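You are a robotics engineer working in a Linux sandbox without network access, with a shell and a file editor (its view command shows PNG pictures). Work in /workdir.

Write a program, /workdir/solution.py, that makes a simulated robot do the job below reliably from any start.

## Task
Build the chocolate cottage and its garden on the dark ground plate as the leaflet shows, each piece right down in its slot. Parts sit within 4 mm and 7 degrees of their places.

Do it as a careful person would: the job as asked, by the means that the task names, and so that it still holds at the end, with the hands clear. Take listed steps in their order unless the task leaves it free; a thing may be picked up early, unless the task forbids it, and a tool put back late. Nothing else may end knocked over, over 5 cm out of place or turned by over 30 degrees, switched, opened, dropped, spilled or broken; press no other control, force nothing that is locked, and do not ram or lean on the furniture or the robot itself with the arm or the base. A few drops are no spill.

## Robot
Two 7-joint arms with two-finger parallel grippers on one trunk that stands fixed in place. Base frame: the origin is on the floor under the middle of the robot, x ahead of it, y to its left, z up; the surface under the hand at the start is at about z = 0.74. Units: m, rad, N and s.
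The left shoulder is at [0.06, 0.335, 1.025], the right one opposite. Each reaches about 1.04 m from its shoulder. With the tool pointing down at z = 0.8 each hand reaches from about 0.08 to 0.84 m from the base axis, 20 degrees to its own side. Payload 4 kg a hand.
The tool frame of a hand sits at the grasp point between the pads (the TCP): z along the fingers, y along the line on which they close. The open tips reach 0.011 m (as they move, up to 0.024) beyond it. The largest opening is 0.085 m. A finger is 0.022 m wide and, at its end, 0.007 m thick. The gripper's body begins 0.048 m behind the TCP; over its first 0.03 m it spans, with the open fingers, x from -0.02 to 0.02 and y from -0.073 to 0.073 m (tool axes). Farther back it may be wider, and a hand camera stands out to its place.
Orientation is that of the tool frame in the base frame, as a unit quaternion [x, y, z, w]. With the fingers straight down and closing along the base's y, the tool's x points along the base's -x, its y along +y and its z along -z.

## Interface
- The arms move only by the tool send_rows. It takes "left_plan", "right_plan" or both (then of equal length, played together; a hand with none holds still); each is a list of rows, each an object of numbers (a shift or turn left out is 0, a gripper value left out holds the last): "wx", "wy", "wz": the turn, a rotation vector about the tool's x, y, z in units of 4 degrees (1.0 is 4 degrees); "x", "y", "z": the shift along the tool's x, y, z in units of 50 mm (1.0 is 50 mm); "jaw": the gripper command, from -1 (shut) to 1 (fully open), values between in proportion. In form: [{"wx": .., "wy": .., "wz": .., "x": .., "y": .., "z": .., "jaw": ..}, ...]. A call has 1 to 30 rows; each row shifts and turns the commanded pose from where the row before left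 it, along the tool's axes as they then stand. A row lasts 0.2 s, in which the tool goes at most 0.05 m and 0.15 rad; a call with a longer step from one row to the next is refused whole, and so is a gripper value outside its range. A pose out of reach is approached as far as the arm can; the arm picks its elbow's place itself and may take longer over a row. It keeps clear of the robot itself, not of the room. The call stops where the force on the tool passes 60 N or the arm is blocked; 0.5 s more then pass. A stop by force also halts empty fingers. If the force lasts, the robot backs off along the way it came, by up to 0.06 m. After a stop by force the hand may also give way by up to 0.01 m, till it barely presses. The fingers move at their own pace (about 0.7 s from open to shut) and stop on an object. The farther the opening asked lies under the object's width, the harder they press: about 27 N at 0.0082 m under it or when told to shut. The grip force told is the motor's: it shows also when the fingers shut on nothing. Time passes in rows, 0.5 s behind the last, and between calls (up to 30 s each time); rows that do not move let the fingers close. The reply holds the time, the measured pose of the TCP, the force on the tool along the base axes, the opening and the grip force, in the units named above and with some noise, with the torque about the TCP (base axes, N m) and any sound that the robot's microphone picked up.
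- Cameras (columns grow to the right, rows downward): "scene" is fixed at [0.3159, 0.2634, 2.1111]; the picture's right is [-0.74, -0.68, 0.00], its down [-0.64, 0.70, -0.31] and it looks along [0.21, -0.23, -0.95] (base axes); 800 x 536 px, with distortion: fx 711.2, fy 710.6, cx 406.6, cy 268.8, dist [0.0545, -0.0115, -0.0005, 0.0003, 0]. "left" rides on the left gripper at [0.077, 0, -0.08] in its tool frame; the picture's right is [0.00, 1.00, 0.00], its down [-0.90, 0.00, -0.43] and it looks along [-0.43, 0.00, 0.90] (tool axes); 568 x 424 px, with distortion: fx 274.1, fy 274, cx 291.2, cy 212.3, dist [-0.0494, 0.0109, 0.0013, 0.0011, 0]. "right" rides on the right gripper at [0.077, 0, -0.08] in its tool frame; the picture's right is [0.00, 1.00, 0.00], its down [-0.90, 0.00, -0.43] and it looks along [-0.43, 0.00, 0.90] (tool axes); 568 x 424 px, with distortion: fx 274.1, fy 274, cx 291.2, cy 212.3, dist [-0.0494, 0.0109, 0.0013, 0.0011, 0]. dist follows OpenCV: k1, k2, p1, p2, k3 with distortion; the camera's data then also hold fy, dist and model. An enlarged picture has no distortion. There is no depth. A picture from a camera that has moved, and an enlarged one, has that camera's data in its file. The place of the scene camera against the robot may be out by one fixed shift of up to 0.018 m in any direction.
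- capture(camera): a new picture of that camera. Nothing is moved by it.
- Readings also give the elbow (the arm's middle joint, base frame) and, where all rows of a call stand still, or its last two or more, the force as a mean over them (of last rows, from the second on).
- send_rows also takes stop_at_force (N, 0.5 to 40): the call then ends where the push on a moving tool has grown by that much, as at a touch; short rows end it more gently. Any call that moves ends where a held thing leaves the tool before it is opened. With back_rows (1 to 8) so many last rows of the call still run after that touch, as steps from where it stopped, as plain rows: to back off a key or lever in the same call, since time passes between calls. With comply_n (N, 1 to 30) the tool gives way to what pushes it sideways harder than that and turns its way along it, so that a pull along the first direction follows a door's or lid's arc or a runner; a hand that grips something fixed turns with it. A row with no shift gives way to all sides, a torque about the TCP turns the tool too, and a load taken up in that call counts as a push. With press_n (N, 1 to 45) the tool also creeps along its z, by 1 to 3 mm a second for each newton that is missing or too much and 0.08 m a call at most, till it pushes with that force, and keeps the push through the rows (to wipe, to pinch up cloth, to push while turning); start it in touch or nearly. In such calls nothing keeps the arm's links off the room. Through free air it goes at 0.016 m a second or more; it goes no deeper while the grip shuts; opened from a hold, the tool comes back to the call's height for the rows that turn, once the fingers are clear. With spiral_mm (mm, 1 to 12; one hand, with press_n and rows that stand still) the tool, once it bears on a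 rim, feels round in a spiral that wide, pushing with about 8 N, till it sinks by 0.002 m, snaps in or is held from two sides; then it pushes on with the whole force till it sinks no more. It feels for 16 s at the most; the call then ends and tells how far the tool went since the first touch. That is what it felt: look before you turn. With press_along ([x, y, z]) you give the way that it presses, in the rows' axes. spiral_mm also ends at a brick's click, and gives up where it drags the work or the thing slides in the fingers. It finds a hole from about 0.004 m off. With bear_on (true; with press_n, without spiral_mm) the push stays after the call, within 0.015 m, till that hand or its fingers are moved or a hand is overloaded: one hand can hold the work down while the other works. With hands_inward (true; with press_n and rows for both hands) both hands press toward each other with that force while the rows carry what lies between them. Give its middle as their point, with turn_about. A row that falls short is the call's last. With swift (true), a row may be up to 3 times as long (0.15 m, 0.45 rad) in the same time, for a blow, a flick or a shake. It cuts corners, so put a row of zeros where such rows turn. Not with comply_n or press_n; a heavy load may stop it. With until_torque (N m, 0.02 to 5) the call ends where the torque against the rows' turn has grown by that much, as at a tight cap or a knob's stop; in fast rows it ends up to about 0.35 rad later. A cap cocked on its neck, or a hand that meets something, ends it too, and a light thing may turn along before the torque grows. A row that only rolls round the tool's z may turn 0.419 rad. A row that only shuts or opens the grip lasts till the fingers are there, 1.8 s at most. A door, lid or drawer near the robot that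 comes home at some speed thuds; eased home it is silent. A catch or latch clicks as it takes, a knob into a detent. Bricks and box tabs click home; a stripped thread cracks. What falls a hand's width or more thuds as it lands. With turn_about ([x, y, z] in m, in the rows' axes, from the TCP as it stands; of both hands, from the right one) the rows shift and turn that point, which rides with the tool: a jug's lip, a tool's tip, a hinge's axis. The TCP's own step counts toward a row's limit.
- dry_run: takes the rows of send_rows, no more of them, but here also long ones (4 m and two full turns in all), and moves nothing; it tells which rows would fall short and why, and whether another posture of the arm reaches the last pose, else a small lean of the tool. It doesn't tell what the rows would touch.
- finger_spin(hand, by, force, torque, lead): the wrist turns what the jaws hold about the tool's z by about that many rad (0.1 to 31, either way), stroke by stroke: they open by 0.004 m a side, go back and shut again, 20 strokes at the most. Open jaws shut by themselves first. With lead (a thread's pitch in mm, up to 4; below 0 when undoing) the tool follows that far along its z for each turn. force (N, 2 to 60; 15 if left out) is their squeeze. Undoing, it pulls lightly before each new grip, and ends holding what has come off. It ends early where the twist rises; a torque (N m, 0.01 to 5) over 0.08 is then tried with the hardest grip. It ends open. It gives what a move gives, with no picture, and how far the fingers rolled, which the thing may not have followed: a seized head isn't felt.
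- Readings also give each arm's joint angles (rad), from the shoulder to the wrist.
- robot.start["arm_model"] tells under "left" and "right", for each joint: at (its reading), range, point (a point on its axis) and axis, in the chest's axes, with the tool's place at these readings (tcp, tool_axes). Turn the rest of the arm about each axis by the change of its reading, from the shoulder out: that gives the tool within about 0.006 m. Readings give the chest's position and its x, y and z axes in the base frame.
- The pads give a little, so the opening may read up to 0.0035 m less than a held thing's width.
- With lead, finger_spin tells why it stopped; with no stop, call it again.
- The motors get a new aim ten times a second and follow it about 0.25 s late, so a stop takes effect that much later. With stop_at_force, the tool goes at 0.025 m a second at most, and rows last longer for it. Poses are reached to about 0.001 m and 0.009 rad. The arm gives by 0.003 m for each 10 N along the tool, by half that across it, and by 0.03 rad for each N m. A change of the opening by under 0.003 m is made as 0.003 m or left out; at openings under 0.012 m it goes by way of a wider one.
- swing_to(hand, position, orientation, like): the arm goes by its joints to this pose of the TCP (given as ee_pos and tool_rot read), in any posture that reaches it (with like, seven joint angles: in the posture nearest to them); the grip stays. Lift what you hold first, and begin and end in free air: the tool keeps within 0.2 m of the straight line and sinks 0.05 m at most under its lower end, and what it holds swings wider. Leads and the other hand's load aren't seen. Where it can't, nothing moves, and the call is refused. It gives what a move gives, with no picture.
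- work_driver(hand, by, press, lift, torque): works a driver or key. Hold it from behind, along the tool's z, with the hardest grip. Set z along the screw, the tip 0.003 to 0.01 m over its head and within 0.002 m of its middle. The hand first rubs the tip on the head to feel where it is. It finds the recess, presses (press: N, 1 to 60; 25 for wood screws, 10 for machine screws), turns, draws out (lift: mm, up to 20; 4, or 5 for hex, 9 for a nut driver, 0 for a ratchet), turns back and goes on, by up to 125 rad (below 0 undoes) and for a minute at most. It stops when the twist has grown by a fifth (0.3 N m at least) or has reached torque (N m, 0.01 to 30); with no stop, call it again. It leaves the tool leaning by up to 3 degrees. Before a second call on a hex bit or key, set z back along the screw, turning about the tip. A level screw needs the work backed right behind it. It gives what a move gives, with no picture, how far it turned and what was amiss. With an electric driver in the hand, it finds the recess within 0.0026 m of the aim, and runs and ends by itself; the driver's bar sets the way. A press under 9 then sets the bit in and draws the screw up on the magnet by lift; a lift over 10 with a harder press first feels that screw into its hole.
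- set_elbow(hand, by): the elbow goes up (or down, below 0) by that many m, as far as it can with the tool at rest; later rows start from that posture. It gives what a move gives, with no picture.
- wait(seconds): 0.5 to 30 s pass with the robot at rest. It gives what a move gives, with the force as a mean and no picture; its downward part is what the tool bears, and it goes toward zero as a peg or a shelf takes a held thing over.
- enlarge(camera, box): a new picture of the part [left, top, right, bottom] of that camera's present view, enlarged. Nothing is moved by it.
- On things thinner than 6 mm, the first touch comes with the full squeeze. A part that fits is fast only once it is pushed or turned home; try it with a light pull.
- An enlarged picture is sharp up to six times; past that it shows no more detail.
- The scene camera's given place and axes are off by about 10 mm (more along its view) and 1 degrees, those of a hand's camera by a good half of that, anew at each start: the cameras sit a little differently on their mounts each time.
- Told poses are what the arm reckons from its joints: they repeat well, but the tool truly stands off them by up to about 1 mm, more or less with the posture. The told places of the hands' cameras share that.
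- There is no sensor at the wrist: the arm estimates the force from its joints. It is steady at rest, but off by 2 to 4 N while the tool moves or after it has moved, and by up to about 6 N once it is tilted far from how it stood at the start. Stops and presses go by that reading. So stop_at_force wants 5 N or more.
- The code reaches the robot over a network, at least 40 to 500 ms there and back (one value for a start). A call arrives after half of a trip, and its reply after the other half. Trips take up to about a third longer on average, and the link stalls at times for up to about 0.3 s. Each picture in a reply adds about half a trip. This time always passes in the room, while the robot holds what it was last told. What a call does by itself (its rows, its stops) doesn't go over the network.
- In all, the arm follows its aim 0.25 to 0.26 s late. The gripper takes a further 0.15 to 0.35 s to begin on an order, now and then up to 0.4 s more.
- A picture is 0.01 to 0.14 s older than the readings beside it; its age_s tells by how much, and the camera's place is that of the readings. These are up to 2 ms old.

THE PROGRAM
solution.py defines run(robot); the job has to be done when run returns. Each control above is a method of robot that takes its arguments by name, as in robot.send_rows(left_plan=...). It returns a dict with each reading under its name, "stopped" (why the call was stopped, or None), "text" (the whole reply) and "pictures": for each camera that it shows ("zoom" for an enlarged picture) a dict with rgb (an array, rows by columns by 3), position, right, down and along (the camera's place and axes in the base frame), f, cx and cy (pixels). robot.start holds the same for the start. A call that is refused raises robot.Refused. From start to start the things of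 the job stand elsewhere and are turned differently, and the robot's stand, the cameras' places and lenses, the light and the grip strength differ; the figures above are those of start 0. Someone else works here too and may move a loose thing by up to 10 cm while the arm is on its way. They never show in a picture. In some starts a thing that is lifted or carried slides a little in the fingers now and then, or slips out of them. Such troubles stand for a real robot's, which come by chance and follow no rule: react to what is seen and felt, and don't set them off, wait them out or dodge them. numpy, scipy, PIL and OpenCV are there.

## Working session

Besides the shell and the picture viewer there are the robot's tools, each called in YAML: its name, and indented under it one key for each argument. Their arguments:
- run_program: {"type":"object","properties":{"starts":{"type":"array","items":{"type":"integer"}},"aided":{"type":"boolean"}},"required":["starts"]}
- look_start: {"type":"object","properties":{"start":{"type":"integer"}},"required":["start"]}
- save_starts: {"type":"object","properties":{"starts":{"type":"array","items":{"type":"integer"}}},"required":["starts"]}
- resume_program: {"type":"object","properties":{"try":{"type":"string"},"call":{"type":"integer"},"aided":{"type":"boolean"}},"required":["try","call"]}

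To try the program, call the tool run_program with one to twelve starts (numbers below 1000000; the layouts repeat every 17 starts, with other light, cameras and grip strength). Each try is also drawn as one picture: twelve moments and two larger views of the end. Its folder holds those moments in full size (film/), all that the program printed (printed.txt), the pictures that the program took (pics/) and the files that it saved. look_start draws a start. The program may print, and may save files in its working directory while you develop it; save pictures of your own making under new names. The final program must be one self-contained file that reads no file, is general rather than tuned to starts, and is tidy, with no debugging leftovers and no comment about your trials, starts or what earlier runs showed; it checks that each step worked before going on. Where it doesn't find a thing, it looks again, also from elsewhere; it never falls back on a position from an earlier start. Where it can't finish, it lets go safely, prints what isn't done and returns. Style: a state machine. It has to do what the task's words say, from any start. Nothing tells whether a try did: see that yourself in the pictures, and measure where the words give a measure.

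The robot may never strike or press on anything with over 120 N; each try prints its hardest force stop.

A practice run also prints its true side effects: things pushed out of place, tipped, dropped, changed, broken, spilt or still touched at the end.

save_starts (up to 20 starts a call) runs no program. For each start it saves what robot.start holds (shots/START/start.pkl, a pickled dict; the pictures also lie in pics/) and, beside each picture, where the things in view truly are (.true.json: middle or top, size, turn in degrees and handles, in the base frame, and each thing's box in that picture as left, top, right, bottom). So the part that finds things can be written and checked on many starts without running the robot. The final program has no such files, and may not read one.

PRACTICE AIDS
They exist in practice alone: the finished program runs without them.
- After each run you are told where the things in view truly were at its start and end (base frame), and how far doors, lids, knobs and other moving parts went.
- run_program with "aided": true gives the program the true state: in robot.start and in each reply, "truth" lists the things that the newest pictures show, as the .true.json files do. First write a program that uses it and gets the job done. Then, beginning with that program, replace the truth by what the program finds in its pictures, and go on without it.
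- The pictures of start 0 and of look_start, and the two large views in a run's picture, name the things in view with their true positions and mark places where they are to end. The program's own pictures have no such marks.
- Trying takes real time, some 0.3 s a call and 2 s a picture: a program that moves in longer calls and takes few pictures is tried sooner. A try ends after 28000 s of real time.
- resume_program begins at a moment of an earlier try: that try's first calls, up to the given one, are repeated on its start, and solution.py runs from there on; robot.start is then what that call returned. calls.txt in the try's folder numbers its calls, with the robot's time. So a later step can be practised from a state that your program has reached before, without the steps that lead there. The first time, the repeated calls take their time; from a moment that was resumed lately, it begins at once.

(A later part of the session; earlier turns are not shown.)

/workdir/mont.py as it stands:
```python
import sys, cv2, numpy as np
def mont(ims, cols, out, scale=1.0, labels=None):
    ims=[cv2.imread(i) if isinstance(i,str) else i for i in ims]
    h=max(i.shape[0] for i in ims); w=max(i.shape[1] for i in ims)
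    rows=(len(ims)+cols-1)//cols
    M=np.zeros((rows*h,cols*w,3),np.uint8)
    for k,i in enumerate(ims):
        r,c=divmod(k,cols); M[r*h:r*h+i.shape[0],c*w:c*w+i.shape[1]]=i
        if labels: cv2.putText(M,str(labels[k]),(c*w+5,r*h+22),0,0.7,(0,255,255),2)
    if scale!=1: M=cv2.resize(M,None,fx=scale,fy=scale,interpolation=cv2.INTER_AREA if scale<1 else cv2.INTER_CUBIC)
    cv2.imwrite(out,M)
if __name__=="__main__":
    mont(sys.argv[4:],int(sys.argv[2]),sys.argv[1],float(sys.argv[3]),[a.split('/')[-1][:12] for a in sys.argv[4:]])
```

```bash
cd /workdir && cat src/g_route.py src/h_cell.py
```

```text
# ---------------------------------------------------------------- ways through the air

class Router:
    """Ways for one arm that keep clear of the things and the other arm; swings keep above a floor as well."""

    LEDGES = ((0, 0), (0, 0.05), (0.05, 0.05), (0.02, 0.13), (0.11, 0.11))      # higher, and nearer to the shoulder

    def __init__(self, arm, other, things, floor):
        self.model, self.outline, self.floor = arm.model, arm.outline, floor
        self.other = other.body
        self.things = things + self.other

    def line_is_clear(self, A, B):
        room = clearance(self.outline, [A] + line(A, B, 0.015, 0.08), self.things, 12 * MM)
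        return room.min() > min(room[0], room[-1], 11 * MM) - MM

    def arms_are_apart(self, postures, tools, least=0.02):
        return (distances(self.model.bones(postures), self.other, 0.08).min() > 0.07
                and clearance(self.outline, tools, self.other, 0.03).min() > least)

    def swing_is_clear(self, a, b):
        postures = np.linspace(a, b, 3 + int(np.abs(b - a).max() / 0.07))
        tools = self.model.forward(postures)[0]
        places, cloud = tools[:, :3, 3], swept(self.outline, tools)
        sinks = min(places[0, 2], places[-1, 2]) - places[:, 2].min()
        strays = cdist(places, np.linspace(places[0], places[-1], 20)).min(1).max()
        bulges = cloud[..., 0].max() - max(cloud[[0, -1], :, 0].max(), 0.8)
        return (sinks < 0.04 and strays < 0.17 and bulges < 0.025 and cloud[..., 2].min() > self.floor - 0.008
                and cloud[..., 0].min() > 0.17 and self.arms_are_apart(postures, tools))

    def ledges(self, tool, posture):
        """Poses, with postures, in a straight line from this one, at which a swing may begin or end."""
        lack = max(self.floor - apply(tool, self.outline)[:, 2].min(), 0)
        homeward, found = unit((self.model.shoulder - tool[:3, 3]) * (1, 1, 0)), []
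        for higher, nearer in self.LEDGES:
            ledge = shift(Z * (lack + higher) + homeward * nearer) @ tool
            if not lack + higher + nearer:
                found.append((tool, posture))
            elif self.model.spare_reach(ledge) > 0.012 and self.line_is_clear(tool, ledge):
                found += [(ledge, q) for q in self.model.solve(ledge, posture)]
        return found

    def route(self, tool, posture, goal, last, detour=False):
        """Legs of (pose, posture to swing to or None for a straight line); None where there is no way."""
        if np.abs(last - posture).max() < 0.35 and self.line_is_clear(tool, goal):
            return [(goal, None)]
        pairs = sorted(product(self.ledges(tool, posture), self.ledges(goal, last)),
                       key=lambda pair: gap(tool, pair[0][0])[0] + gap(goal, pair[1][0])[0])
        for by_rest in (True,) if detour else (False, True):
            for (out, a), (back, b) in pairs:
                stops = [a] + [self.model.rest((a[6] + b[6]) / 2)] * by_rest + [b]
                if all(self.swing_is_clear(*ends) for ends in zip(stops, stops[1:])):
                    swings = [(self.model.forward(q)[0][0], q) for q in stops[1:-1]] + [(back, b)]
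                    return [(out, None)] * (out is not tool) + swings + [(goal, None)] * (back is not goal)
        return None


def lookout(arm, focus, distance, elevation, azimuth, roll=0):
    """The tool pose from which the camera looks at the focus; the azimuth counts from the robot to the arm's side."""
    toward = turn(Z, -arm.side * azimuth) @ turn(Y, elevation) @ shift(-distance * X) @ pose(np.c_[Y, Z, X])
    return shift(focus) @ toward @ turn(Z, roll) @ inv(arm.mount.local)


# ---------------------------------------------------------------- the work cell

TABLE_HEIGHT = 0.74
HEADROOM = 0.14         # nothing on the table stands higher, but for the leaflet at its back
TABLE = Shape([box((400, 1300), (-800, 800), (-40, 0), "table", exact=False)])
BACKDROP = Shape([plank([(0, 0), (160, 340), (400, 340), (400, 0)], 800, "table", exact=False)])
MOUNT_DOUBT, STATION_DOUBT = (6, 6, 6, 0.6, 0.6, 0.6), (0.8, 0.8, 0.8, 0.15, 0.15, 0.15)
SURE, CERTAIN = 0.7, 0.85       # the share of its edges that a thing has to show to be found again, or at first


def halo(shape, T, margin):
    """Corners of a box round the shape at this pose."""
    return apply(T, shape.frame + np.sign(shape.frame - shape.middle) * margin)


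class Cell:
    """The two arms and what is known of the things on the table."""

    def __init__(self, robot):
        self.rig = Rig(robot)
        self.arms = {hand: Arm(self.rig, hand) for hand in HANDS}
        self.table = Thing(TABLE, shift(Z * TABLE_HEIGHT))
        self.missing = [Thing(kind.shape, np.eye(4), kind=kind) for kind in [PLATE, *RACKS, *LOOSE]]
        self.plate, self.fallen, self.doubt = self.missing[0], set(), MOUNT_DOUBT
        self.inventory = self.missing + [Thing(kind.shape, standing(x, y, RACK_FLOOR), root, kind)
                                         for root in self.missing for kind, x, y in RACKS.get(root.kind, ())]

    @property
    def things(self):
        """All that stands on the table at a known place."""
        return [t for t in self.inventory if t.chain[0] in self.inventory and t.chain[0] not in self.missing]

    @property
    def level(self):
        return self.table.pose[2, 3]

    @property
    def floor(self):
        return self.level + HEADROOM

    def family(self, root):
        return [thing for thing in self.inventory if root in thing.chain]

    def other(self, arm):
        return self.arms[OTHER[arm.hand]]

    def ground(self, spot):
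        """The height of the table, plate or rack at this spot."""
        bases = [thing for thing in self.things if not thing.kind.pinches and spot is not None]
        return self.floor - min(cast(bases, np.r_[spot[:2], self.floor], -Z[None])[0][0], HEADROOM) if bases else self.level

    def backdrop(self, root):
        """A leaning wall right behind a thing, where the leaflet may stand."""
        return Thing(BACKDROP, shift((root.corners[:, 0].max() + 0.025, 0, self.level)))

    def lose(self, thing, fallen=False):
        thing.put(thing.pose)
        self.missing.append(thing)
        self.fallen |= {thing} if fallen else set()

    # ------------------------------------------------------------ moving

    def router(self, arm):
        return Router(arm, self.other(arm), self.things + [self.table], self.floor)

    def reach(self, arm, goal, posture, apart=0.02):
        """Takes the tool to the goal if there is a way, and if the other hand is so far from it."""
        hems_in = -arm.side * goal[1, 3] > ACROSS and not self.is_parked(self.other(arm))
        if hems_in or not self.router(arm).arms_are_apart(posture, [goal], apart):
            return False
        detour, departed = False, False
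        for _ in range(4):
            legs = self.router(arm).route(arm.tool, arm.joints, goal, posture, detour)
            if legs is None:
                break
            if legs[0][1] is None and len(legs) > 1 and not departed:
                arm.go(legs[0][0])
                departed = True
                continue
            try:
                for target, q in legs:
                    arm.go(target) if q is None else arm.swing(target, q)
                return True
            except Refusal:
                detour = True
        return False

    def travel(self, arm, goal, posture):
        """Takes the tool to the goal; the other arm makes way if it has to."""
        if not self.reach(arm, goal, posture):
            self.park(self.other(arm))
            if not self.reach(arm, goal, posture):
                raise Setback(f"the {arm.hand} arm finds no free way")

    @staticmethod
    def is_parked(arm):
        return np.abs(arm.model.rest(arm.joints[6]) - arm.joints).max() < 0.2

    def park(self, arm):
        posture = arm.model.rest(arm.joints[6])
        return self.is_parked(arm) or self.reach(arm, arm.model.forward(posture)[0][0], posture)

    def easiest(self, arm, tool):
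        """The posture for a tool pose that is least awkward and least far, with its cost."""
        options = [(strain + 0.2 * np.abs(track[0] - arm.joints).max(), track[0]) for strain, track in arm.model.postures([tool])]
        return min(options, key=lambda option: option[0], default=(np.inf, None))

    def face(self, arm, focus, distance, elevation, azimuth, rolls=(0, 60, -60)):
        """Points the arm's camera at the focus, about as asked; false if it can't."""
        options, outline = [], arm.outline
        for lower, roll in product((0, 10, 20), rolls):
            tools = [lookout(arm, focus, distance + more, elevation - lower, azimuth, roll) for more in (0, 0.025, 0.05)]
            for tool in [tool for tool in tools if apply(tool, outline)[:, 2].min() > self.floor][:1]:
                cost, posture = self.easiest(arm, tool) if arm.model.spare_reach(tool) > 0.025 else (np.inf, None)
                options += [(cost + lower / 10 + 0.4 * bool(roll), tool, posture)] * (posture is not None)
        return any(self.reach(arm, tool, posture) or self.park(self.other(arm)) and self.reach(arm, tool, posture)
                   for _, tool, posture in sorted(options, key=lambda option: option[0])[:3])

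    def lay_down(self, arm):
        """Lowers the load onto a free part of the table, and lets it go."""
        points = arm.outline
        lowest = apply(arm.tool, points)[:, 2].min() - arm.tool[2, 3]
        spots = [pose(arm.tool[:3, :3], (x, y, self.level - lowest))
                 for x, y in product(np.arange(0.52, 0.8, 0.03), np.arange(-0.45, 0.46, 0.03))]
        for spot in sorted(spots, key=lambda spot: gap(spot, arm.tool)[0]):
            above = raised(spot, HEADROOM)
            if clearance(points, line(above, spot), self.things, 0.02).min() > 0.015:
                posture = self.easiest(arm, above)[1]
                if posture is not None and arm.model.spare_reach(spot) > 0.02 and self.reach(arm, above, posture):
                    arm.way_out = 0, above[2, 3]
                    arm.follow(line(above, raised(spot, -3 * MM), 4 * MM), stop_at_force=6)
                    arm.load.put(arm.load.pose)
                    arm.let_go(PICK_GAP)
                    return arm.withdraw()
        raise Setback("there is no room to lay the piece down")

    def doubt_meter(self, holder, part):
        """A function that tells how unsure the load's corners are at this pose, for a pose of the watching hand."""
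        arm, ghost = self.other(holder), Thing(holder.load.shape, part).loosen((1, 1, 1, 1, 1, 1))
        tool = part @ inv(holder.load.local)
        things = self.things + holder.forearm_at(tool) + [Thing(hand_at(holder.opening), tool)]
        known = information(holder.sight(tool, things, 2), ghost) + np.diag((4 * ghost.spread) ** -2.0)
        known[5, 5] += 1e6 * (holder.load.kind.turns == ROUND)
        levers = [np.c_[np.eye(3), np.cross(corner - ghost.middle, np.eye(3))] for corner in apply(part, ghost.shape.frame)]

        def doubt(spot):
            covariance = np.linalg.inv(known + information(arm.sight(spot, things + [Thing(hand_at(arm.opening), spot)], 2), ghost))
            return np.sqrt(max(np.trace(lever @ covariance @ lever.T) for lever in levers))
        return doubt

    def watch(self, holder, part, path):
        """Brings the free hand to where its camera tells most about the load, here and at that pose, clear of the path."""
        arm, shape = self.other(holder), holder.load.shape
        busy = [Thing(hand_at(holder.opening + 2 * RELEASE_GAP), T) for T in path] + holder.forearm_at(path[0]) + holder.body
        there, here = self.doubt_meter(holder, part), self.doubt_meter(holder, holder.load.pose)
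        outline, options = arm.outline, []
        spots = [lookout(arm, apply(part, shape.middle), *angles) for angles in product((0.23, 0.3), (30, 44, 60), range(-60, 121, 20))]
        for spot in [arm.tool] + spots:
            sight = arm.sight(spot, [])
            if (arm.model.spare_reach(spot) > 0.03 and apply(spot, outline)[:, 2].min() > self.floor - 0.005
                    and sight.shows(sight.project(halo(shape, part, 0.03))[0]).all()
                    and clearance(outline, spot, busy + [self.backdrop(self.plate)], 0.04)[0] > 0.03):
                options.append(((there(spot) + 0.1 * here(spot)) / (0.3 * MM) + 0.3 * bool(gap(spot, arm.tool)[0] > MM), spot))
        options = sorted(options, key=lambda option: option[0])[:12]
        options = [(cost + extra / 2, spot, q) for cost, spot in options for extra, q in [self.easiest(arm, spot)] if q is not None]
        for _, spot, posture in sorted(options, key=lambda option: option[0]):
            staying = gap(spot, arm.tool)[0] < MM
            if distances(arm.model.bones(arm.joints if staying else posture), busy, 0.09).min() > 0.08:
                if staying or self.reach(arm, spot, posture):
                    return
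        raise Setback(f"the {arm.hand} hand finds no place to watch from")

    # ------------------------------------------------------------ looking

    def look(self, arm, around=None):
        view = arm.view(self.things + [part for each in self.arms.values() for part in each.body], around)
        view.station.free(self.doubt, arm.mount.local)
        return view

    def register(self, views, root, spread, without=None):
        """Finds a thing that stands on the table anew, near its known place; gives the share of its edges seen."""
        family = [thing for thing in self.family(root) if thing is not without]
        fit(views, [root.loosen((spread, spread, 0, 0, 0, spread * 0.9))], family, rounds=0)
        for view in views:
            fit([view], [view.station], family, rounds=0)
        fit(views, [root] + [view.station for view in views], family, searches=0)
        return support(views, family)

    def find_plate(self, views, spread):
        if not views or self.register(views, self.plate, spread) < SURE - 0.1:
            self.lose(self.plate)
            raise Setback("the plate is not where it was")

    def close_look(self, arm, piece):
        """A view of the piece, if one can be had, from the side on which this hand's camera sees most of it."""
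        def shown(angles):
            return Trace(arm.sight(lookout(arm, piece.middle, 0.25, *angles), self.things, 2), [piece]).plain.sum()

        for angles in sorted(product((40, 65), (-30, 10, 50, 90)), key=shown, reverse=True)[:4]:
            if self.face(arm, piece.middle, 0.25, *angles):
                view = self.look(arm, halo(piece.shape, piece.pose, 0.04))
                if piece.parent is not None:
                    self.register([view], piece.parent, 0.5, without=piece)
                return [view]
        return []

    def identify(self, arm, view, root):
        """Places a missing thing if the view shows it and a close look bears that out."""
        family, fallen = self.family(root), root in self.fallen
        for poses in guesses(view, root.kind, root.kind.rests[:None if fallen else 1], self.ground)[:3]:
            if view.shows(view.project(apply(poses[0], root.shape.skin))[0]).mean() < 0.85:
                continue
            close, verdicts = self.look(arm, halo(root.shape, poses[0], 0.02)), []
            for T in poses:
                root.put(T)
                close.station.change = np.zeros(6)
                fit([close], [root.loosen((6, 6, 0, 0, 0, 7)), close.station], family, searches=2)
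                verdicts.append((support([close], family) * (exposure(close, family) > 0.65), root.pose))
            share, T = max(verdicts, key=lambda verdict: verdict[0])
            if share > CERTAIN:
                root.put(T)
                self.missing.remove(root)
                view.things += family
                for thing in self.things:
                    if thing.parent is None and thing.kind in LOOSE and thing is not root:
                        if distances(thing.corners, family, MM).min() < -2 * MM:
                            self.lose(thing, thing in self.fallen)
                return

    def search(self, wanted):
        """Looks from one place after another till the wanted things are found."""
        last = [t.middle[:2] for t in wanted if t.middle[2] > self.level - 0.1] or [(0.7, 0)] * (self.plate in wanted)
        places = [(y >= 0, x, y, 65, 20) for x, y in last[:1]] + [(y < 0, x, y, 55, 50) for x, y in last[:1]]
        places += [(left, x, y if left else -y, elevation, azimuth) for x, y, elevation, azimuth in (
            (0.7, 0.33, 65, 0), (0.8, 0.15, 55, 40), (0.8, 0.48, 55, -20), (0.6, 0.1, 75, 60), (0.6, 0.5, 75, -30),
            (0.88, 0.3, 50, 10)) for left in (True, False)]
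        for left, x, y, elevation, azimuth in places:
            arm = self.arms["left" if left else "right"]
            if not arm.load:
                arm.set_jaws(FULL_OPENING)
            if self.face(arm, np.array([x, y, self.level]), 0.36, elevation, azimuth):
                view = self.look(arm)
                for root in [thing for thing in wanted if thing in self.missing]:
                    self.identify(arm, view, root)
            if not set(wanted) & set(self.missing):
                return
        raise Setback("not found: " + ", ".join(thing.kind.name for thing in wanted if thing in self.missing))

    def calibrate(self):
        """Finds how the hands' cameras sit, and the table's height, from views of the plate."""
        views = []
        for arm in self.arms.values():
            before = len(views)
            for elevation, azimuth, roll in ((62, 10, 0), (42, -25, 0), (62, 10, -115), (42, 75, 0)):
                if self.face(arm, self.plate.middle, 0.29, elevation, azimuth, [roll * arm.side]):
                    view = self.look(arm)
                    fit([view], [view.station.allow((8, 8, 8, 1, 1, 1))], [self.plate], searches=2)
                    if agreement([view], [self.plate])[0] > SURE:
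                        views.append(view)
            if len(views) - before < 3:
                self.lose(self.plate)
                raise Setback(f"the {arm.hand} camera does not show the plate where it was")
            self.park(arm)
        frames = [arm.mount.free(MOUNT_DOUBT) for arm in self.arms.values()] + [self.plate.loosen((10, 10, 3, 0, 0, 2))]
        fit(views, frames + [view.station.allow((0.5, 0.5, 0.5, 0.08, 0.08, 0.08)) for view in views], [self.plate], 0, 3)
        self.table.put(shift(Z * self.plate.pose[2, 3]))
        self.doubt = STATION_DOUBT

    # ------------------------------------------------------------ planning

    def visit(self, arm, piece, grips, seat=None, least=LEAST_ROOM):
        """The arm's visit to the piece where it stands or, given one, to its seat."""
        part, root = (piece.pose, piece.chain[0]) if seat is None else (seat, self.plate)
        others = [thing for thing in self.things if thing is not piece]
        around = [thing for thing in others if np.linalg.norm(thing.middle - part[:3, 3]) < 0.14] + [root]
        rise = max(t.corners[:, 2].max() for t in around) + 0.02 - apply(part, piece.shape.corners)[:, 2].min()
        gap_, rise = (PICK_GAP, max(rise, 0.07)) if seat is None else (RELEASE_GAP, max(rise, 0.04))
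        return Visit(arm, piece.kind, grips, part, others + [self.table, self.backdrop(root)], gap_, rise, least)

    def plan(self, piece, seat):
        """The cheapest plan that takes the piece to the seat from where it stands or is held; None if there is none."""
        grips, plans = grips_of(piece.kind), []
        placing = {hand: self.visit(arm, piece, grips, seat) for hand, arm in self.arms.items()}
        holders = [arm for arm in self.arms.values() if arm.load is piece]
        if holders:
            arm, = holders
            held = Grips(inv(piece.local)[None], np.array([arm.width]), np.zeros(1))
            starts = [(arm, held, [], self.visit(arm, piece, held, seat, least=0))]
        else:
            starts = [(arm, grips, [self.visit(arm, piece, grips)], placing[hand]) for hand, arm in self.arms.items()]
        for arm, given, picking, own in starts:
            cost, g = cheapest_grip(given.costs, picking + [own])
            if g is not None:
                plans.append(Plan(cost, piece, arm, picking[0].way(g) if picking else None, None, arm, own.way(g)))
        for arm, given, picking, _ in starts if min((plan.cost for plan in plans), default=np.inf) > PASS_COST + 1 else ():
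            taking = placing[OTHER[arm.hand]]
            cost, g, t, place = cheapest_pass(self.arms, arm.hand, given, picking, taking, self.floor)
            if place:
                plans.append(Plan(cost + PASS_COST, piece, arm, picking[0].way(g) if picking else None,
                                  place, self.other(arm), taking.way(t)))
        return min(plans, key=lambda plan: plan.cost, default=None)


PASS_COST = 2.2


@dataclass
class Plan:
    """Which hand takes a piece and how, where it hands it over if it has to, and how it is set down."""
    cost: float
    piece: Thing
    picker: Arm
    pick: Way
    meeting: Meeting
    placer: Arm
    place: Way
```

```bash
cd /workdir && cat src/i_job.py; cat dev_log.py; cat build.py; cat dev_plan2.py
```

```text
# ---------------------------------------------------------------- the job

GATE = 2.5 * MM                 # a piece is lined up this far over a gap that it has to enter
IN_LINE, HOME = 0.6 * MM, 1.2 * MM
NUDGES = np.array([(0, 0), (0, 0), (0, 0), (0, 1), (0, -1), (1, 0), (-1, 0), (1, 1), (-1, -1), (1, -1), (-1, 1)]) * 0.8 * MM
SETBACKS_A_STEP = 10

# Doubts about the place of a piece that was set in its seat, in the piece's axes.
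MISFITS = [(0, (0.6, 0.6, 0.4, 0.4, 0.4, 1), 0), (0.1, (2, 2, 2, 2, 2, 3), 0), (0.17, (4, 4, 6, 10, 6, 6), 0)]


class State(Enum):
    SURVEY = auto()
    CHOOSE = auto()
    LOCATE = auto()
    PICK = auto()
    HAND_OVER = auto()
    CARRY = auto()
    ALIGN = auto()
    INSERT = auto()
    RELEASE = auto()
    CHECK = auto()
    INSPECT = auto()
    RECOVER = auto()
    GIVE_UP = auto()
    DONE = auto()


class Job:
    """The state machine: each state is the method of its name, and gives the next state."""

    def __init__(self, robot):
        self.cell = Cell(robot)
        self.steps, self.placed = leaflet_steps(), {}
        self.state, self.setbacks = State.SURVEY, 0
        self.plan, self.narrows, self.pecks = None, [], 0

    def run(self):
        while self.state is not State.DONE:
            try:
                self.state = getattr(self, self.state.name.lower())()
            except Setback as setback:
                print(f"Setback in {self.state.name}: {setback}")
                self.setbacks += 1
                self.state = State.RECOVER if self.setbacks <= SETBACKS_A_STEP else State.GIVE_UP

    @property
    def todo(self):
        return [step for step in self.steps if step not in self.placed]

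    @property
    def step(self):
        return self.todo[0]

    @property
    def seat(self):
        """Where the piece of this step is let go."""
        return raised(self.cell.plate.pose @ self.step.seat, self.step.let_go * MM)

    # ------------------------------------------------------------ finding and choosing

    def survey(self):
        cell = self.cell
        if cell.doubt == MOUNT_DOUBT:
            cell.search([cell.plate])
            cell.calibrate()
        cell.search(list(cell.missing))
        return State.CHOOSE

    def choose(self):
        cell = self.cell
        if cell.missing:
            return State.SURVEY
        if not self.todo:
            return State.INSPECT
        held = [arm.load for arm in cell.arms.values() if arm.load]
        spare = [thing for thing in cell.things if thing.kind is self.step.kind and thing not in self.placed.values()]
        astray = [thing for thing in spare if thing in cell.fallen]
        plans = []
        for piece in held or astray or sorted(spare, key=lambda thing: thing.middle[0]):
            plans += [plan for plan in [cell.plan(piece, self.seat)] if plan]
            if plans and plans[-1].cost < 2:
                break
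        if not plans:
            raise Setback(f"no grip takes the {self.step.name} to its place")
        self.plan = min(plans, key=lambda plan: plan.cost)
        return State.LOCATE if self.plan.pick else State.HAND_OVER if self.plan.meeting else State.CARRY

    def locate(self):
        """Looks at the piece from right above its grip."""
        cell, piece, arm, way = self.cell, self.plan.piece, self.plan.picker, self.plan.pick
        tool, root = way.tool(piece.kind, piece.pose), piece.chain[0]
        hover = raised(tool @ shift(-0.045 * Z), way.rise)
        if arm.model.spare_reach(hover) < 0.012:
            hover = raised(tool @ shift(-way.back * Z), way.rise)
        arm.set_jaws(FULL_OPENING)
        if not cell.router(arm).arms_are_apart(way.posture, [tool, raised(tool, way.rise), hover]):
            cell.park(cell.other(arm))
        cell.travel(arm, hover, way.posture)
        view = cell.look(arm, halo(piece.shape, piece.pose, 0.02 if root is piece else 0.05))
        if cell.register([view], root, 4) < SURE:
            cell.lose(root)
            raise Setback(f"the {root.kind.name} is not where it was")
        if root is not piece and agreement([view], [piece])[0] < 0.5:
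            cell.lose(piece, fallen=True)
            raise Setback(f"the {piece.kind.name} is not where it was")
        distance, angle = gap(tool, way.tool(piece.kind, piece.pose))
        return State.PICK if distance < 8 * MM and angle < 6 * DEG else State.CHOOSE

    # ------------------------------------------------------------ taking

    def pick(self):
        piece, arm, way = self.plan.piece, self.plan.picker, self.plan.pick
        tool = way.tool(piece.kind, piece.pose)
        off = tool @ shift(-way.back * Z)
        arm.set_jaws(way.width + 2 * PICK_GAP)
        arm.go(raised(off, way.rise))
        arm.way_out = way.back, tool[2, 3] + way.rise
        arm.go(raised(off, 0.012 * (not way.back)), tool, pace=4 * MM, stop_at_force=10)
        arm.settle(tool)
        arm.grip(piece, way)
        arm.withdraw()
        return State.HAND_OVER if self.plan.meeting else State.CARRY

    def hand_over(self):
        cell, plan = self.cell, self.plan
        piece, giver, taker, way, meet = plan.piece, plan.picker, plan.placer, plan.place, plan.meeting
        taker.set_jaws(FULL_OPENING)
        cell.travel(giver, meet.part @ inv(piece.local), meet.postures[giver.hand][-1])
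        if not cell.reach(taker, meet.part @ way.grip @ shift(-PASS_BACK * Z), meet.postures[taker.hand][0], 3 * MM):
            raise Setback("the hands find no way to meet")
        views = [cell.look(arm, halo(piece.shape, piece.pose, 0.02)) for arm in (giver, taker)]
        self.find_in_hand(giver, views, [view.station for view in views], [])
        tool = taker.told(piece.pose @ way.grip)
        if not hands_fit(piece.kind, {giver.hand: inv(piece.local), taker.hand: way.grip},
                         {giver.hand: giver.width, taker.hand: way.width}, least=MM):
            return State.CHOOSE
        taker.set_jaws(way.width + 2 * PICK_GAP)
        taker.go(tool @ shift(-0.045 * Z))
        taker.way_out = PASS_BACK, 0
        taker.go(tool, pace=4 * MM, stop_at_force=10)
        taker.settle(tool)
        taker.grip(piece, way)
        taker.way_out, giver.way_out = None, taker.way_out
        giver.let_go(PICK_GAP)
        giver.withdraw()
        plan.picker, plan.pick, plan.meeting = taker, None, None
        return State.CARRY

    @staticmethod
    def find_in_hand(arm, views, frames, others):
        """Finds the held piece's pose in the hand, together with the frames that place the other things."""
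        piece = arm.load
        slid = refind(views, piece, arm.slips) > arm.slips[0][0]
        fit(views, frames + [piece], others + [piece], searches=0)
        share, count = agreement(views, [piece])
        if share < 0.25 and count > 20:
            raise Setback(f"the {piece.kind.name} is not seen in the hand")
        seen = share > 0.75 and count > 20
        if seen or slid:
            arm.slips = SLIPS[not seen:]
            arm.note_grip()

    # ------------------------------------------------------------ placing

    def carry(self):
        cell, piece, arm, way = self.cell, self.plan.piece, self.plan.placer, self.plan.place
        part = piece.kind.nearest(self.seat, way.part)
        tool = part @ inv(piece.local)
        cell.travel(arm, raised(tool, way.rise), way.posture)
        self.narrows, self.pecks = [height * MM for height in self.step.narrows], 0
        cell.other(arm).set_jaws(FULL_OPENING)
        path = [tool, raised(tool, way.rise / 2), raised(tool @ shift(-way.back * Z), way.rise)]
        cell.watch(arm, raised(part, self.narrows[-1] + GATE), path)
        arm.way_out = way.back, arm.tool[2, 3]
        self.measure(wide=True)
        actual = piece.kind.nearest(self.seat, piece.pose) @ inv(piece.local)
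        room = clearance(hand_at(way.width + 2 * RELEASE_GAP).skin, actual, cell.things, 2 * MM)[0]
        fits = room > -0.5 * MM and arm.model.spare_reach(actual) > 0.004 and gap(actual, tool)[0] < 0.025
        if not fits:
            raise Setback(f"the {piece.kind.name} sits too far off in the hand")
        return State.ALIGN

    def measure(self, wide=False):
        """Finds the plate and the held piece with both cameras."""
        cell, piece, arm = self.cell, self.plan.piece, self.plan.placer
        around = np.vstack([halo(piece.shape, piece.pose, 0.015), halo(piece.shape, self.seat, 0.04)])
        views = [cell.look(each, around) for each in (arm, cell.other(arm))]
        cell.find_plate(views, 4 if wide else 1.5)
        self.find_in_hand(arm, views, [cell.plate] + [view.station for view in views], cell.family(cell.plate))

    def offset(self):
        """The seat that the held piece is meant for, its height over it, and how far its lower edge strays from it."""
        piece = self.plan.piece
        seat = piece.kind.nearest(self.cell.plate.pose @ self.step.seat, piece.pose)
        if piece.kind.turns == ROUND:
            seat = pose(aimed(Z, piece.pose[:3, 0]), seat[:3, 3])
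        seat = shift(np.r_[NUDGES[self.pecks], 0] @ self.cell.plate.pose[:3, :3].T) @ seat
        errors = piece.corners - apply(seat, piece.shape.corners)
        heights = apply(seat, piece.shape.corners)[:, 2] - seat[2, 3]
        stray = np.linalg.norm(errors[:, :2], axis=1) / (1 + np.maximum(heights - self.narrows[0], 0) / 0.03)
        return seat, errors[:, 2].mean(), stray.max()

    def align(self):
        """Lines the piece up over the next gap."""
        piece, arm, gate = self.plan.piece, self.plan.placer, self.narrows[0] + GATE
        for attempt in range(6):
            seat, height, stray = self.offset()
            if abs(height - gate) < 1.5 * MM and stray < (IN_LINE + 0.15 * MM * attempt) * self.step.leeway:
                return State.INSERT
            level = blend(piece.pose, raised(seat, height), 1 if stray > 2 * MM else 0.7)
            target = arm.told(raised(level, gate - height) @ inv(piece.local))
            if height > gate + 6 * MM:
                arm.go(raised(target, height - gate), pace=5 * MM)
                arm.go(target, pace=4 * MM, stop_at_force=10)
                arm.settle(target)
            else:
                arm.go(*[raised(arm.tool, gate - height)] * bool(height < gate - MM), target, pace=3 * MM)
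            self.measure()
        raise Setback(f"the {self.step.name} does not come in line")

    def insert(self):
        """Lowers the piece through the gap; where it stands on the rim, it is lined up anew."""
        arm, narrow = self.plan.placer, self.narrows[0]
        goal = self.narrows[1] + GATE if len(self.narrows) > 1 else self.step.let_go * MM
        for force in (7, 12):
            drop = self.offset()[1] - (goal or -1.5 * MM)
            arm.follow(line(arm.tool, raised(arm.tool, -drop), 2 * MM), stop_at_force=force)
            self.measure()
            _, height, stray = self.offset()
            if height < goal + HOME:
                self.narrows, self.pecks = self.narrows[1:], 0
                return State.ALIGN if self.narrows else State.RELEASE
            if height > narrow - 2.5 * MM or stray > 1.5 * MM * self.step.leeway:
                break
        self.pecks += 1
        if self.pecks == len(NUDGES):
            raise Setback(f"the {self.step.name} does not go in")
        return State.ALIGN

    def release(self):
        piece, arm = self.plan.piece, self.plan.placer
        piece.put(raised(piece.pose, -self.step.let_go * MM), self.cell.plate)
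        arm.let_go(RELEASE_GAP)
        self.placed[self.step] = piece
        arm.withdraw()
        return State.CHECK

    def check(self):
        """Makes sure of the piece just placed, and of the earlier ones that show beside it."""
        cell, piece, arm = self.cell, self.plan.piece, self.plan.placer
        step = list(self.placed)[-1]
        arm.set_jaws(FULL_OPENING)
        views = [cell.look(each, halo(piece.shape, piece.pose, 0.04)) for each in (arm, cell.other(arm))]
        cell.register(views, cell.plate, 2, without=piece)
        self.verify(views, step)
        print(f"The {step.name} is in its place.")
        cell.fallen.discard(piece)
        self.setbacks = 0
        for earlier, thing in list(self.placed.items())[:-1]:
            share, count = agreement(views, [thing])
            if share < 0.5 and count > 40:
                self.verify(views, earlier)
        return State.CHOOSE

    def verify(self, views, step):
        """Finds a placed piece anew, in doubt also from elsewhere; if it is off its seat, its step is to be done again."""
        cell, piece, views = self.cell, self.placed[step], list(views)
        seat = piece.kind.nearest(cell.plate.pose @ step.seat, piece.pose)
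        for arm in [None, *cell.arms.values()]:
            piece.put(seat, cell.plate)
            views += cell.close_look(arm, piece) if arm else []
            refind(views, piece.free(np.zeros(6)), MISFITS)
            error, angle = piece.middle - apply(seat, piece.shape.middle), gap(seat, piece.pose)[1]
            share, count = agreement(views, [piece])
            seen, seated = share > 0.5, np.linalg.norm(error) < 3 * MM and error[2] < 2 * MM and angle < 5 * DEG
            if seated and (seen and count > 15 or arm is cell.arms["right"] and (share > 0.35 or count <= 15)):
                piece.put(blend(seat, piece.pose, 0.6), cell.plate)
                return
        cell.fallen.add(self.placed.pop(step))
        if not seen:
            cell.lose(piece)
            raise Setback(f"the {step.name} is not seen in its place")
        raise Setback(f"the {step.name} is {np.linalg.norm(error) / MM:.1f} mm and {angle / DEG:.1f} degrees off")

    # ------------------------------------------------------------ ending

    def inspect(self):
        """Looks the finished work over from four sides, and takes the hands away."""
        cell, views = self.cell, []
        for arm in cell.arms.values():
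            for azimuth in (5, 80):
                if cell.face(arm, cell.plate.middle + 0.04 * Z, 0.28, 38, azimuth):
                    views.append(cell.look(arm, np.vstack([thing.corners for thing in cell.family(cell.plate)])))
            cell.park(arm)
        cell.find_plate(views, 4)
        for step in self.steps:
            self.verify(views, step)
        for arm in cell.arms.values():
            cell.park(arm)
        print("The cottage and its garden are built.")
        return State.DONE

    def recover(self):
        """Notes what was lost, and takes the hands out of narrow places."""
        for arm in self.cell.arms.values():
            if arm.load and not arm.holds_something:
                self.cell.lose(arm.load, fallen=True)
                arm.load = None
        for arm in self.cell.arms.values():
            arm.withdraw()
        return State.CHOOSE

    def give_up(self):
        """Lays down what the hands hold, and takes them away."""
        for arm in self.cell.arms.values():
            try:
                arm.withdraw()
                if arm.load and arm.holds_something:
                    self.cell.lay_down(arm)
                self.cell.park(arm)
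            except Setback as setback:
                print(f"The {arm.hand} hand stays where it is: {setback}")
        print("Not done: " + (", ".join(step.name for step in self.todo) or "the last look at the finished work"))
        return State.DONE


def run(robot):
    Job(robot).run()
# ---- development trailer: logs, state pickles
import pickle, time, io, base64, traceback, os
np.set_printoptions(precision=2, suppress=True, linewidth=200)
_KINDS = {k.name: k for k in list(globals().values()) if isinstance(k, Kind)}
_SHAPES = {**{k.name: k.shape for k in _KINDS.values()}, "table": TABLE}
_STEPS = leaflet_steps()
_D = dict(calls=0, pics=0, states=0, replies=[], robot=None, out=None, t=0.0, save=True)
STOP_AT, RESUME = None, None


def log(*a):
    line_ = " ".join(str(v) for v in a)
    if _D["out"]:
        _D["out"].write(line_ + "\n"); _D["out"].flush()
    else:
        print(line_)


class _Pk(pickle.Pickler):
    def persistent_id(self, o):
        if isinstance(o, Kind): return ("kind", o.name)
        if isinstance(o, Step): return ("step", o.name)
        if isinstance(o, State): return ("state", o.name)
        if isinstance(o, Shape): return ("shape", [n for n, s in _SHAPES.items() if s is o][0])
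        if isinstance(o, type) and o.__name__ in globals() and globals()[o.__name__] is o and o.__module__ == Job.__module__: return ("class", o.__name__)
        if o is _D["robot"]: return ("robot", 0)
        if isinstance(o, np.ndarray) and o.ndim == 3 and o.size > 100000: return ("none", 0)


class _Un(pickle.Unpickler):
    def persistent_load(self, p):
        k, n = p
        return dict(kind=lambda: _KINDS[n], shape=lambda: _SHAPES[n], robot=lambda: _D["robot"], none=lambda: None, state=lambda: State[n],
                    step=lambda: [s for s in _STEPS if s.name == n][0], **{"class": lambda: globals()[n]})[k]()


def _dumps(o):
    f = io.BytesIO(); _Pk(f).dump(o); return f.getvalue()


def _loads(b):
    return _Un(io.BytesIO(b)).load()


_call = Rig.call
def _logged_call(self, control, **a):
    try:
        r = _call(self, control, **a)
    except Refusal as e:
        log("   REFUSED", str(e)[:230]); _D["replies"].append((control, str(e))); raise
    _D["calls"] += 1
    slim = {k: v for k, v in r.items() if k != "pictures"}
    slim["pictures"] = {c: {**{k: v for k, v in p.items() if k != "rgb"}, "index": _D["pics"]} for c, p in r.get("pictures", {}).items()}
    _D["pics"] += len(slim["pictures"]); _D["replies"].append((control, slim)); _D["t"] = r.get("time_s", _D["t"])
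    if "truth" in r and r["truth"]: _D["truth"] = r["truth"]
    if control in ("send_rows", "swing_to"):
        h = a.get("hand") or ("left" if "left_plan" in a else "right"); rows = a.get(h + "_plan", [])
        snd = [l for l in r["text"].splitlines() if "sound" in l.lower() or "heard" in l.lower()]
        log(f"   {_D['calls']} {control[:5]} {h[0]} n{len(rows)}", "jaw" if rows and "jaw" in rows[0] else "", np.array(r[h + "_ee_pos"]) * 1000, "F", np.round(r[h + "_force"]), "open", round(r[h + "_opening"] * 1000, 1),
            r[h + "_gripper_force"], "t", round(_D["t"]), ("STOP " + str(r["stopped"])[:150]) if r["stopped"] else "", *snd,
            ("dq %.2f" % np.abs(np.array(r[h + "_joint angles"]) - a["like"]).max()) if "like" in a else "")
    return r
Rig.call = _logged_call

_agreement = agreement
def agreement(views, traced):
    r = _agreement(views, traced)
    if not (_D.get("quiet") and r[0] > 0.7): log(f"      agree {traced[0].kind.name} {r[0]:.2f} n{r[1]} pic{_D['pics']}", *[np.round(v.station.change / np.repeat([MM, DEG], 3), 1) for v in views if len(traced) > 1 or not traced[0].kind.pinches])
    if "hook" in _D: _D["hook"](views, traced, r)
    return r

_measure = Job.measure
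def _logged_measure(self, wide=False):
    _measure(self, wide)
    seat, h, stray = self.offset(); p = self.plan.piece; u = np.repeat([MM, DEG], 3)
    log(f"    MEASURE h {h / MM:.1f} stray {stray / MM:.2f} off", untwist(inv(seat) @ p.pose) / u, "inhand", untwist(p.local @ self.plan.place.grip) / u, "plate", untwist(self.cell.plate.pose)[[0, 1, 5]] / u[[0, 1, 5]])
Job.measure = _logged_measure


def _pose_text(t):
    T = t.pose
    return f"{t.kind.name} {np.round(t.middle * 1000, 1)} yaw {np.degrees(np.arctan2(T[1, 0], T[0, 0])):.1f} tilt {np.degrees(np.arccos(np.clip(T[2, 2], -1, 1))):.1f}"


def _wrap(state):
    name = state.name.lower(); method = getattr(Job, name)
    def wrapped(self):
        _D["states"] += 1; n = _D["states"]; t0 = time.process_time()
        if _D["save"]:
            open(f"s{n:03d}.pkl", "wb").write(_dumps((self, {k: _D[k] for k in ("calls", "pics", "states")}, len(_D["replies"]))))
        log(f"== {n} {state.name} [{self.step.name if self.todo else ''}] call {_D['calls']} t {_D['t']:.0f} cpu {t0:.0f}")
        if STOP_AT and STOP_AT(self): return State.DONE
        try:
            nxt = method(self)
        except Setback as e:
            log("  SETBACK", e); raise
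        finally:
            if _D["save"]: pickle.dump(_D["replies"], open("replies.pkl", "wb"))
        if state is State.SURVEY:
            for t in self.cell.things:
                if t.parent is None: log("   ", _pose_text(t))
            log("    level", self.cell.level, *[untwist(inv(a.nominal) @ a.mount.local) / np.repeat([MM, DEG], 3) for a in self.cell.arms.values()])
        if state is State.CHOOSE and nxt in (State.LOCATE, State.CARRY, State.HAND_OVER):
            p = self.plan; d = lambda w: "-" if w is None else "w%.0f tilt %.0f back %.0f rise %.0f" % (w.width / MM, np.degrees(np.arccos(-(w.part @ w.grip)[2, 2])), w.back / MM, w.rise / MM)
            log(f"    PLAN {p.cost:.1f} {p.picker.hand} {d(p.pick)} -> {p.placer.hand} {d(p.place)} cpu {time.process_time() - t0:.1f}")
        if state in (State.LOCATE, State.CHECK):
            p = self.plan.piece; log("    AT", _pose_text(p))
            if state is State.CHECK:
                st = [s for s, q in self.placed.items() if q is p][0]
                log("    SEAT", st.name, untwist(inv(p.kind.nearest(self.cell.plate.pose @ st.seat, p.pose)) @ p.pose) / np.repeat([MM, DEG], 3))
            for t in _D.get("truth", []):
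                if np.linalg.norm(np.array(t["centre"]) - p.middle) < 0.012: log("    TRUE", t["name"], np.array(t["centre"]) * 1000, t["yaw"], t["tilt"])
        return nxt
    setattr(Job, name, wrapped)
for _s in State:
    if _s is not State.DONE: _wrap(_s)


def run(robot):
    _D["robot"], _D["out"] = robot, open("log.txt", "w")
    if RESUME:
        job, d, _ = _loads(base64.b64decode(RESUME)); _D.update(calls=d["calls"], states=d["states"] - 1)
        if "left_ee_pos" in robot.start: job.cell.rig.reading = robot.start
    else:
        job = Job(robot); job.steps = _STEPS
    try:
        job.run()
    except Exception:
        log(traceback.format_exc()); print(traceback.format_exc()[-900:])
    print("END t", _D["t"], "calls", _D["calls"], "pics", _D["pics"], "cpu", round(time.process_time()))
"""build.py [extra files...]: concatenates src/*.py (+ dev trailers) into solution.py"""
import sys,glob
text=''.join(open(f).read() for f in sorted(glob.glob('/workdir/src/*.py')))
for f in sys.argv[1:]: text+='\n\n'+open(f).read()
open('/workdir/solution.py','w').write(text); print(len(text.splitlines()),'lines')
"""dev_plan2.py layouts...: plans every step offline"""
import glob,pickle,time,sys
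src=open('/workdir/dev_plan.py').read().split("if __name__")[0].replace('[abcef]_*','*'); exec(src)
def fresh(s):
    class Rb: start=globals()['start'](s)
    job=Job(Rb); cell=job.cell; W=[t for t in layout(s) if t.parent is None]
    for r in list(cell.missing):
        t=[w for w in W if w.kind is r.kind][0]; W.remove(t); r.put(t.pose); cell.missing.remove(r)
    return job
def d(w): return "-" if w is None else "w%.0f t%.0f b%.0f"%(w.width/MM,np.degrees(np.arccos(-(w.part@w.grip)[2,2])),w.back/MM)
if __name__=='__main__':
  for s in map(int,sys.argv[1:]):
    job=fresh(s); cell=job.cell; out=[]
    while job.todo:
        st=job.step; t=time.process_time()
        try:
            job.choose(); p=job.plan; piece=p.piece
            out.append(f"{st.name[:9]}:{p.cost:.1f}{p.picker.hand[0]}{p.placer.hand[0] if p.meeting else ''}"+(f'({time.process_time()-t:.0f}s)' if time.process_time()-t>10 else ''))
        except Setback as e:
            out.append(f'{st.name}:NONE'); piece=[x for x in cell.things if x.kind is st.kind and x not in job.placed.values()][0]
        piece.put(cell.plate.pose@st.seat,cell.plate); job.placed[st]=piece
    print(s,' '.join(out),flush=True)
```

```bash
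cd /workdir && cat sm.py | head -60; python3 sm.py 'runs/014_start[0235]' 2>&1 | cut -c1-220 | grep -v "gable\|wall\|door" | head -70
```

```text
"""sm.py RUN [from_state] [to_state]: compact log summary"""
import sys,re,glob
for run in sorted(glob.glob(f'/workdir/runs/{sys.argv[1]}')):
    a=int(sys.argv[2]) if len(sys.argv)>2 else 0; b=int(sys.argv[3]) if len(sys.argv)>3 else 9999
    print('#',run.split('/')[-1]); n=0; cur=''; ag=[]
    def flush():
        global cur
        if cur: print(cur)
        cur=''
    for l in open(run+'/log.txt'):
        l=l.rstrip(); m=re.match(r'== (\d+) (\w+) \[(.*)\] call (\d+) t (\d+)',l)
        if m: n=int(m[1])
        if not a<=n<=b: continue
        if m:
            if m[2]=='CHOOSE': flush(); cur=f'{n} {m[3]} t{m[5]}:'
            elif m[2] in('ALIGN','INSERT'): cur+=' '+m[2][0]
            elif m[2] in('RECOVER','SURVEY','INSPECT','GIVE_UP'): cur+=f' {n}{m[2]}'
        elif 'PLAN' in l: cur+=' '+re.sub(r'ight|eft|tilt |back |rise |cpu ','',l.strip()[5:])+' |'
        elif 'MEASURE' in l: m=re.search(r'h (\S+) stray (\S+)',l); cur+=f' {float(m[1]):.0f}/{float(m[2]):.1f}'
        elif 'SEAT' in l: cur+=' SEAT'+re.sub(r'\s+',' ',l[l.index('['):])
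        elif 'SETBACK' in l or 'REFUSED' in l: cur+=f' !!{n} '+l.strip()[:110]
        elif 'STOP' in l: cur+='*'
        elif 'Error' in l: cur+=' '+l
    flush()
```

```bash
cd /workdir && cat /tmp/t9.py; cat ed.py; cat replay.py; cat lg.py; ls runs
```

```text
import sys; A=sys.argv[1:]; sys.argv=['x']
exec(open('/workdir/replay.py').read().split("if __name__")[0])
for run,n in (('014_start0',71),('014_start2',75),('014_start3',72),('014_start5',73),('014_start1',65),('014_start4',141)):
    job,R=load(run,n); cell,p=job.cell,job.plan; m=p.meeting; g,t=p.picker,p.placer
    print('#',run,job.state, 'part',m.part[:3,3], 'x',m.part[:3,0],'z',m.part[:3,2])
    for arm,T,q in ((g,m.part@inv(p.piece.local),m.postures[g.hand][-1]),(t,m.part@p.place.grip,m.postures[t.hand][0])):
        print('  ',arm.hand,T[:3,3],'z',T[:3,2],'x',T[:3,0],q,'elbow',arm.model.forward(q)[1][0,3])
    goal=m.part@p.place.grip@shift(-PASS_BACK*Z); q=m.postures[t.hand][0]; r=cell.router(t)
    print('   bones',distances(t.model.bones(q),r.other,0.1).min(),'hand',clearance(r.outline,[goal],r.other,0.05), 'floor',apply(goal,r.outline)[:,2].min()-r.floor)
    L=r.ledges(goal,q); print('   ledges',[( (T[:3,3]-goal[:3,3]), round(clearance(r.outline,[T],r.other,0.05)[0],3),r.swing_is_clear(t.model.rest(qq[6]),qq)) for T,qq in L])
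def sub(p,*pairs):
    p='/workdir/src/'+p; s=open(p).read()
    for a,b in pairs:
        assert s.count(a)>=1,(p,a)
        s=s.replace(a,b)
    open(p,'w').write(s)
def between(p,a,b,new):
    p='/workdir/src/'+p; s=open(p).read(); i=s.index(a); j=s.index(b,i) if b else len(s); open(p,'w').write(s[:i]+new+s[j:])
"""replay.py RUN STATE [count]: re-runs states offline on the recorded replies; overlays go to v/o*.png"""
import sys,glob,pickle,os
sys.path.insert(0,'/workdir')
exec(''.join(open(f).read() for f in sorted(glob.glob('/workdir/src/*.py')))+open('/workdir/dev_log.py').read())
from mont import mont
def overlay(view,traced,gain=1.5):
    im=np.clip(view.rgb*gain,0,255).astype(np.uint8)[...,::-1].copy()
    tr=Trace(view,traced)
    if len(tr.points):
        s,o=tr.scan(5); ok=(s*(np.abs(o)<(1.2+0.35*tr.per_mm)[:,None])).max(1)>np.where(tr.plain,0.3,0.15)
        for p,k,m in zip(tr.pixels,ok,tr.plain): cv2.circle(im,tuple(np.rint(p*8).astype(int)),8,((0,255,0) if k else (0,0,255)) if m else (255,200,0),-1,cv2.LINE_AA,3)
    return im
class Replay:
    class Refused(Exception): pass
    def __init__(self,run,at):
        self.replies=pickle.load(open(run+'/replies.pkl','rb')); self.at=at
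        self.files=[f for f in sorted(glob.glob(run+'/pics/*.png'),key=lambda f:int(os.path.basename(f).split('_')[0])) if not os.path.basename(f).startswith('000')]
    def picture(self,p):
        p=dict(p); p['rgb']=cv2.imread(self.files[p['index']])[...,::-1].copy(); return p
    def __getattr__(self,control):
        def f(**a):
            pic=control in('capture','enlarge')
            while (self.replies[self.at][0] in('capture','enlarge'))!=pic:
                if not pic: return self.last()
                self.at+=1
            c,r=self.replies[self.at]; self.at+=1
            if isinstance(r,str): raise self.Refused(r)
            r=dict(r); ps=[self.picture(p) for p in r['pictures'].values()]
            r['pictures']={n:p for p in ps for n in('zoom','left','right')} if False else ({('zoom' if control=='enlarge' else a['camera']):ps[0]} if ps else {})
            return r
        return f
    def last(self):
        return [r for c,r in self.replies[:self.at] if not isinstance(r,str) and 'left_ee_pos' in r][-1]
def load(run,n):
    run=glob.glob(f'/workdir/runs/{run}')[0]; R=Replay(run,0); _D['robot']=R; _D['save']=False
    job,d,at=_loads(open(f'{run}/s{n:03d}.pkl','rb').read()); R.at=at; _D.update(d); _D['states']-=1
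    for a in job.cell.arms.values():
        if not hasattr(a,'way_out'): a.way_out=None; a.slips=SLIPS[-len(a.slips)-4:]
    return job,R
IMS=[]
def hook(views,traced,r):
    for v in views: IMS.append((overlay(v,traced),f'{traced[0].kind.name[:12]} {r[0]:.2f}'))
if __name__=='__main__':
    job,R=load(sys.argv[1],int(sys.argv[2])); _D['hook']=hook
    try:
        for _ in range(int(sys.argv[3]) if len(sys.argv)>3 else 1): job.state=getattr(job,job.state.name.lower())()
    except (Setback,IndexError) as e: print('ENDED',repr(e))
    for f in glob.glob('/workdir/v/o*.png'): os.remove(f)
    for k in range(0,len(IMS),4): mont([i for i,_ in IMS[k:k+4]],2,f'/workdir/v/o{k//4}.png',1,[l for _,l in IMS[k:k+4]])
    print(len(IMS),'overlays')
"""lg.py RUN from to [regex to drop]: raw log lines of these states"""
import sys,re,glob
run=glob.glob(f'/workdir/runs/{sys.argv[1]}')[0]; a,b=int(sys.argv[2]),int(sys.argv[3]); drop=sys.argv[4] if len(sys.argv)>4 else 'agree'; n=0
for l in open(run+'/log.txt'):
    m=re.match(r'== (\d+)',l); n=int(m[1]) if m else n
    if a<=n<=b and not re.search(drop,l): print(re.sub(r'\s+',' ',l.replace('send_ ','').replace('the force on the tool changed by as much as was asked; the commanded pose now lies',''))[:230])
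002_start0
003_start0
004_start0
005_start0
006_start0
007_start0
007_start17
008_start0
008_start17
008_start34
009_start0
009_start1
009_start3
010_start0
010_start1
010_start3
011_start0
011_start1
011_start3
012_start0
012_start1
012_start3
013_start0
013_start1
013_start3
014_start0
014_start1
014_start2
014_start3
014_start4
014_start5
```

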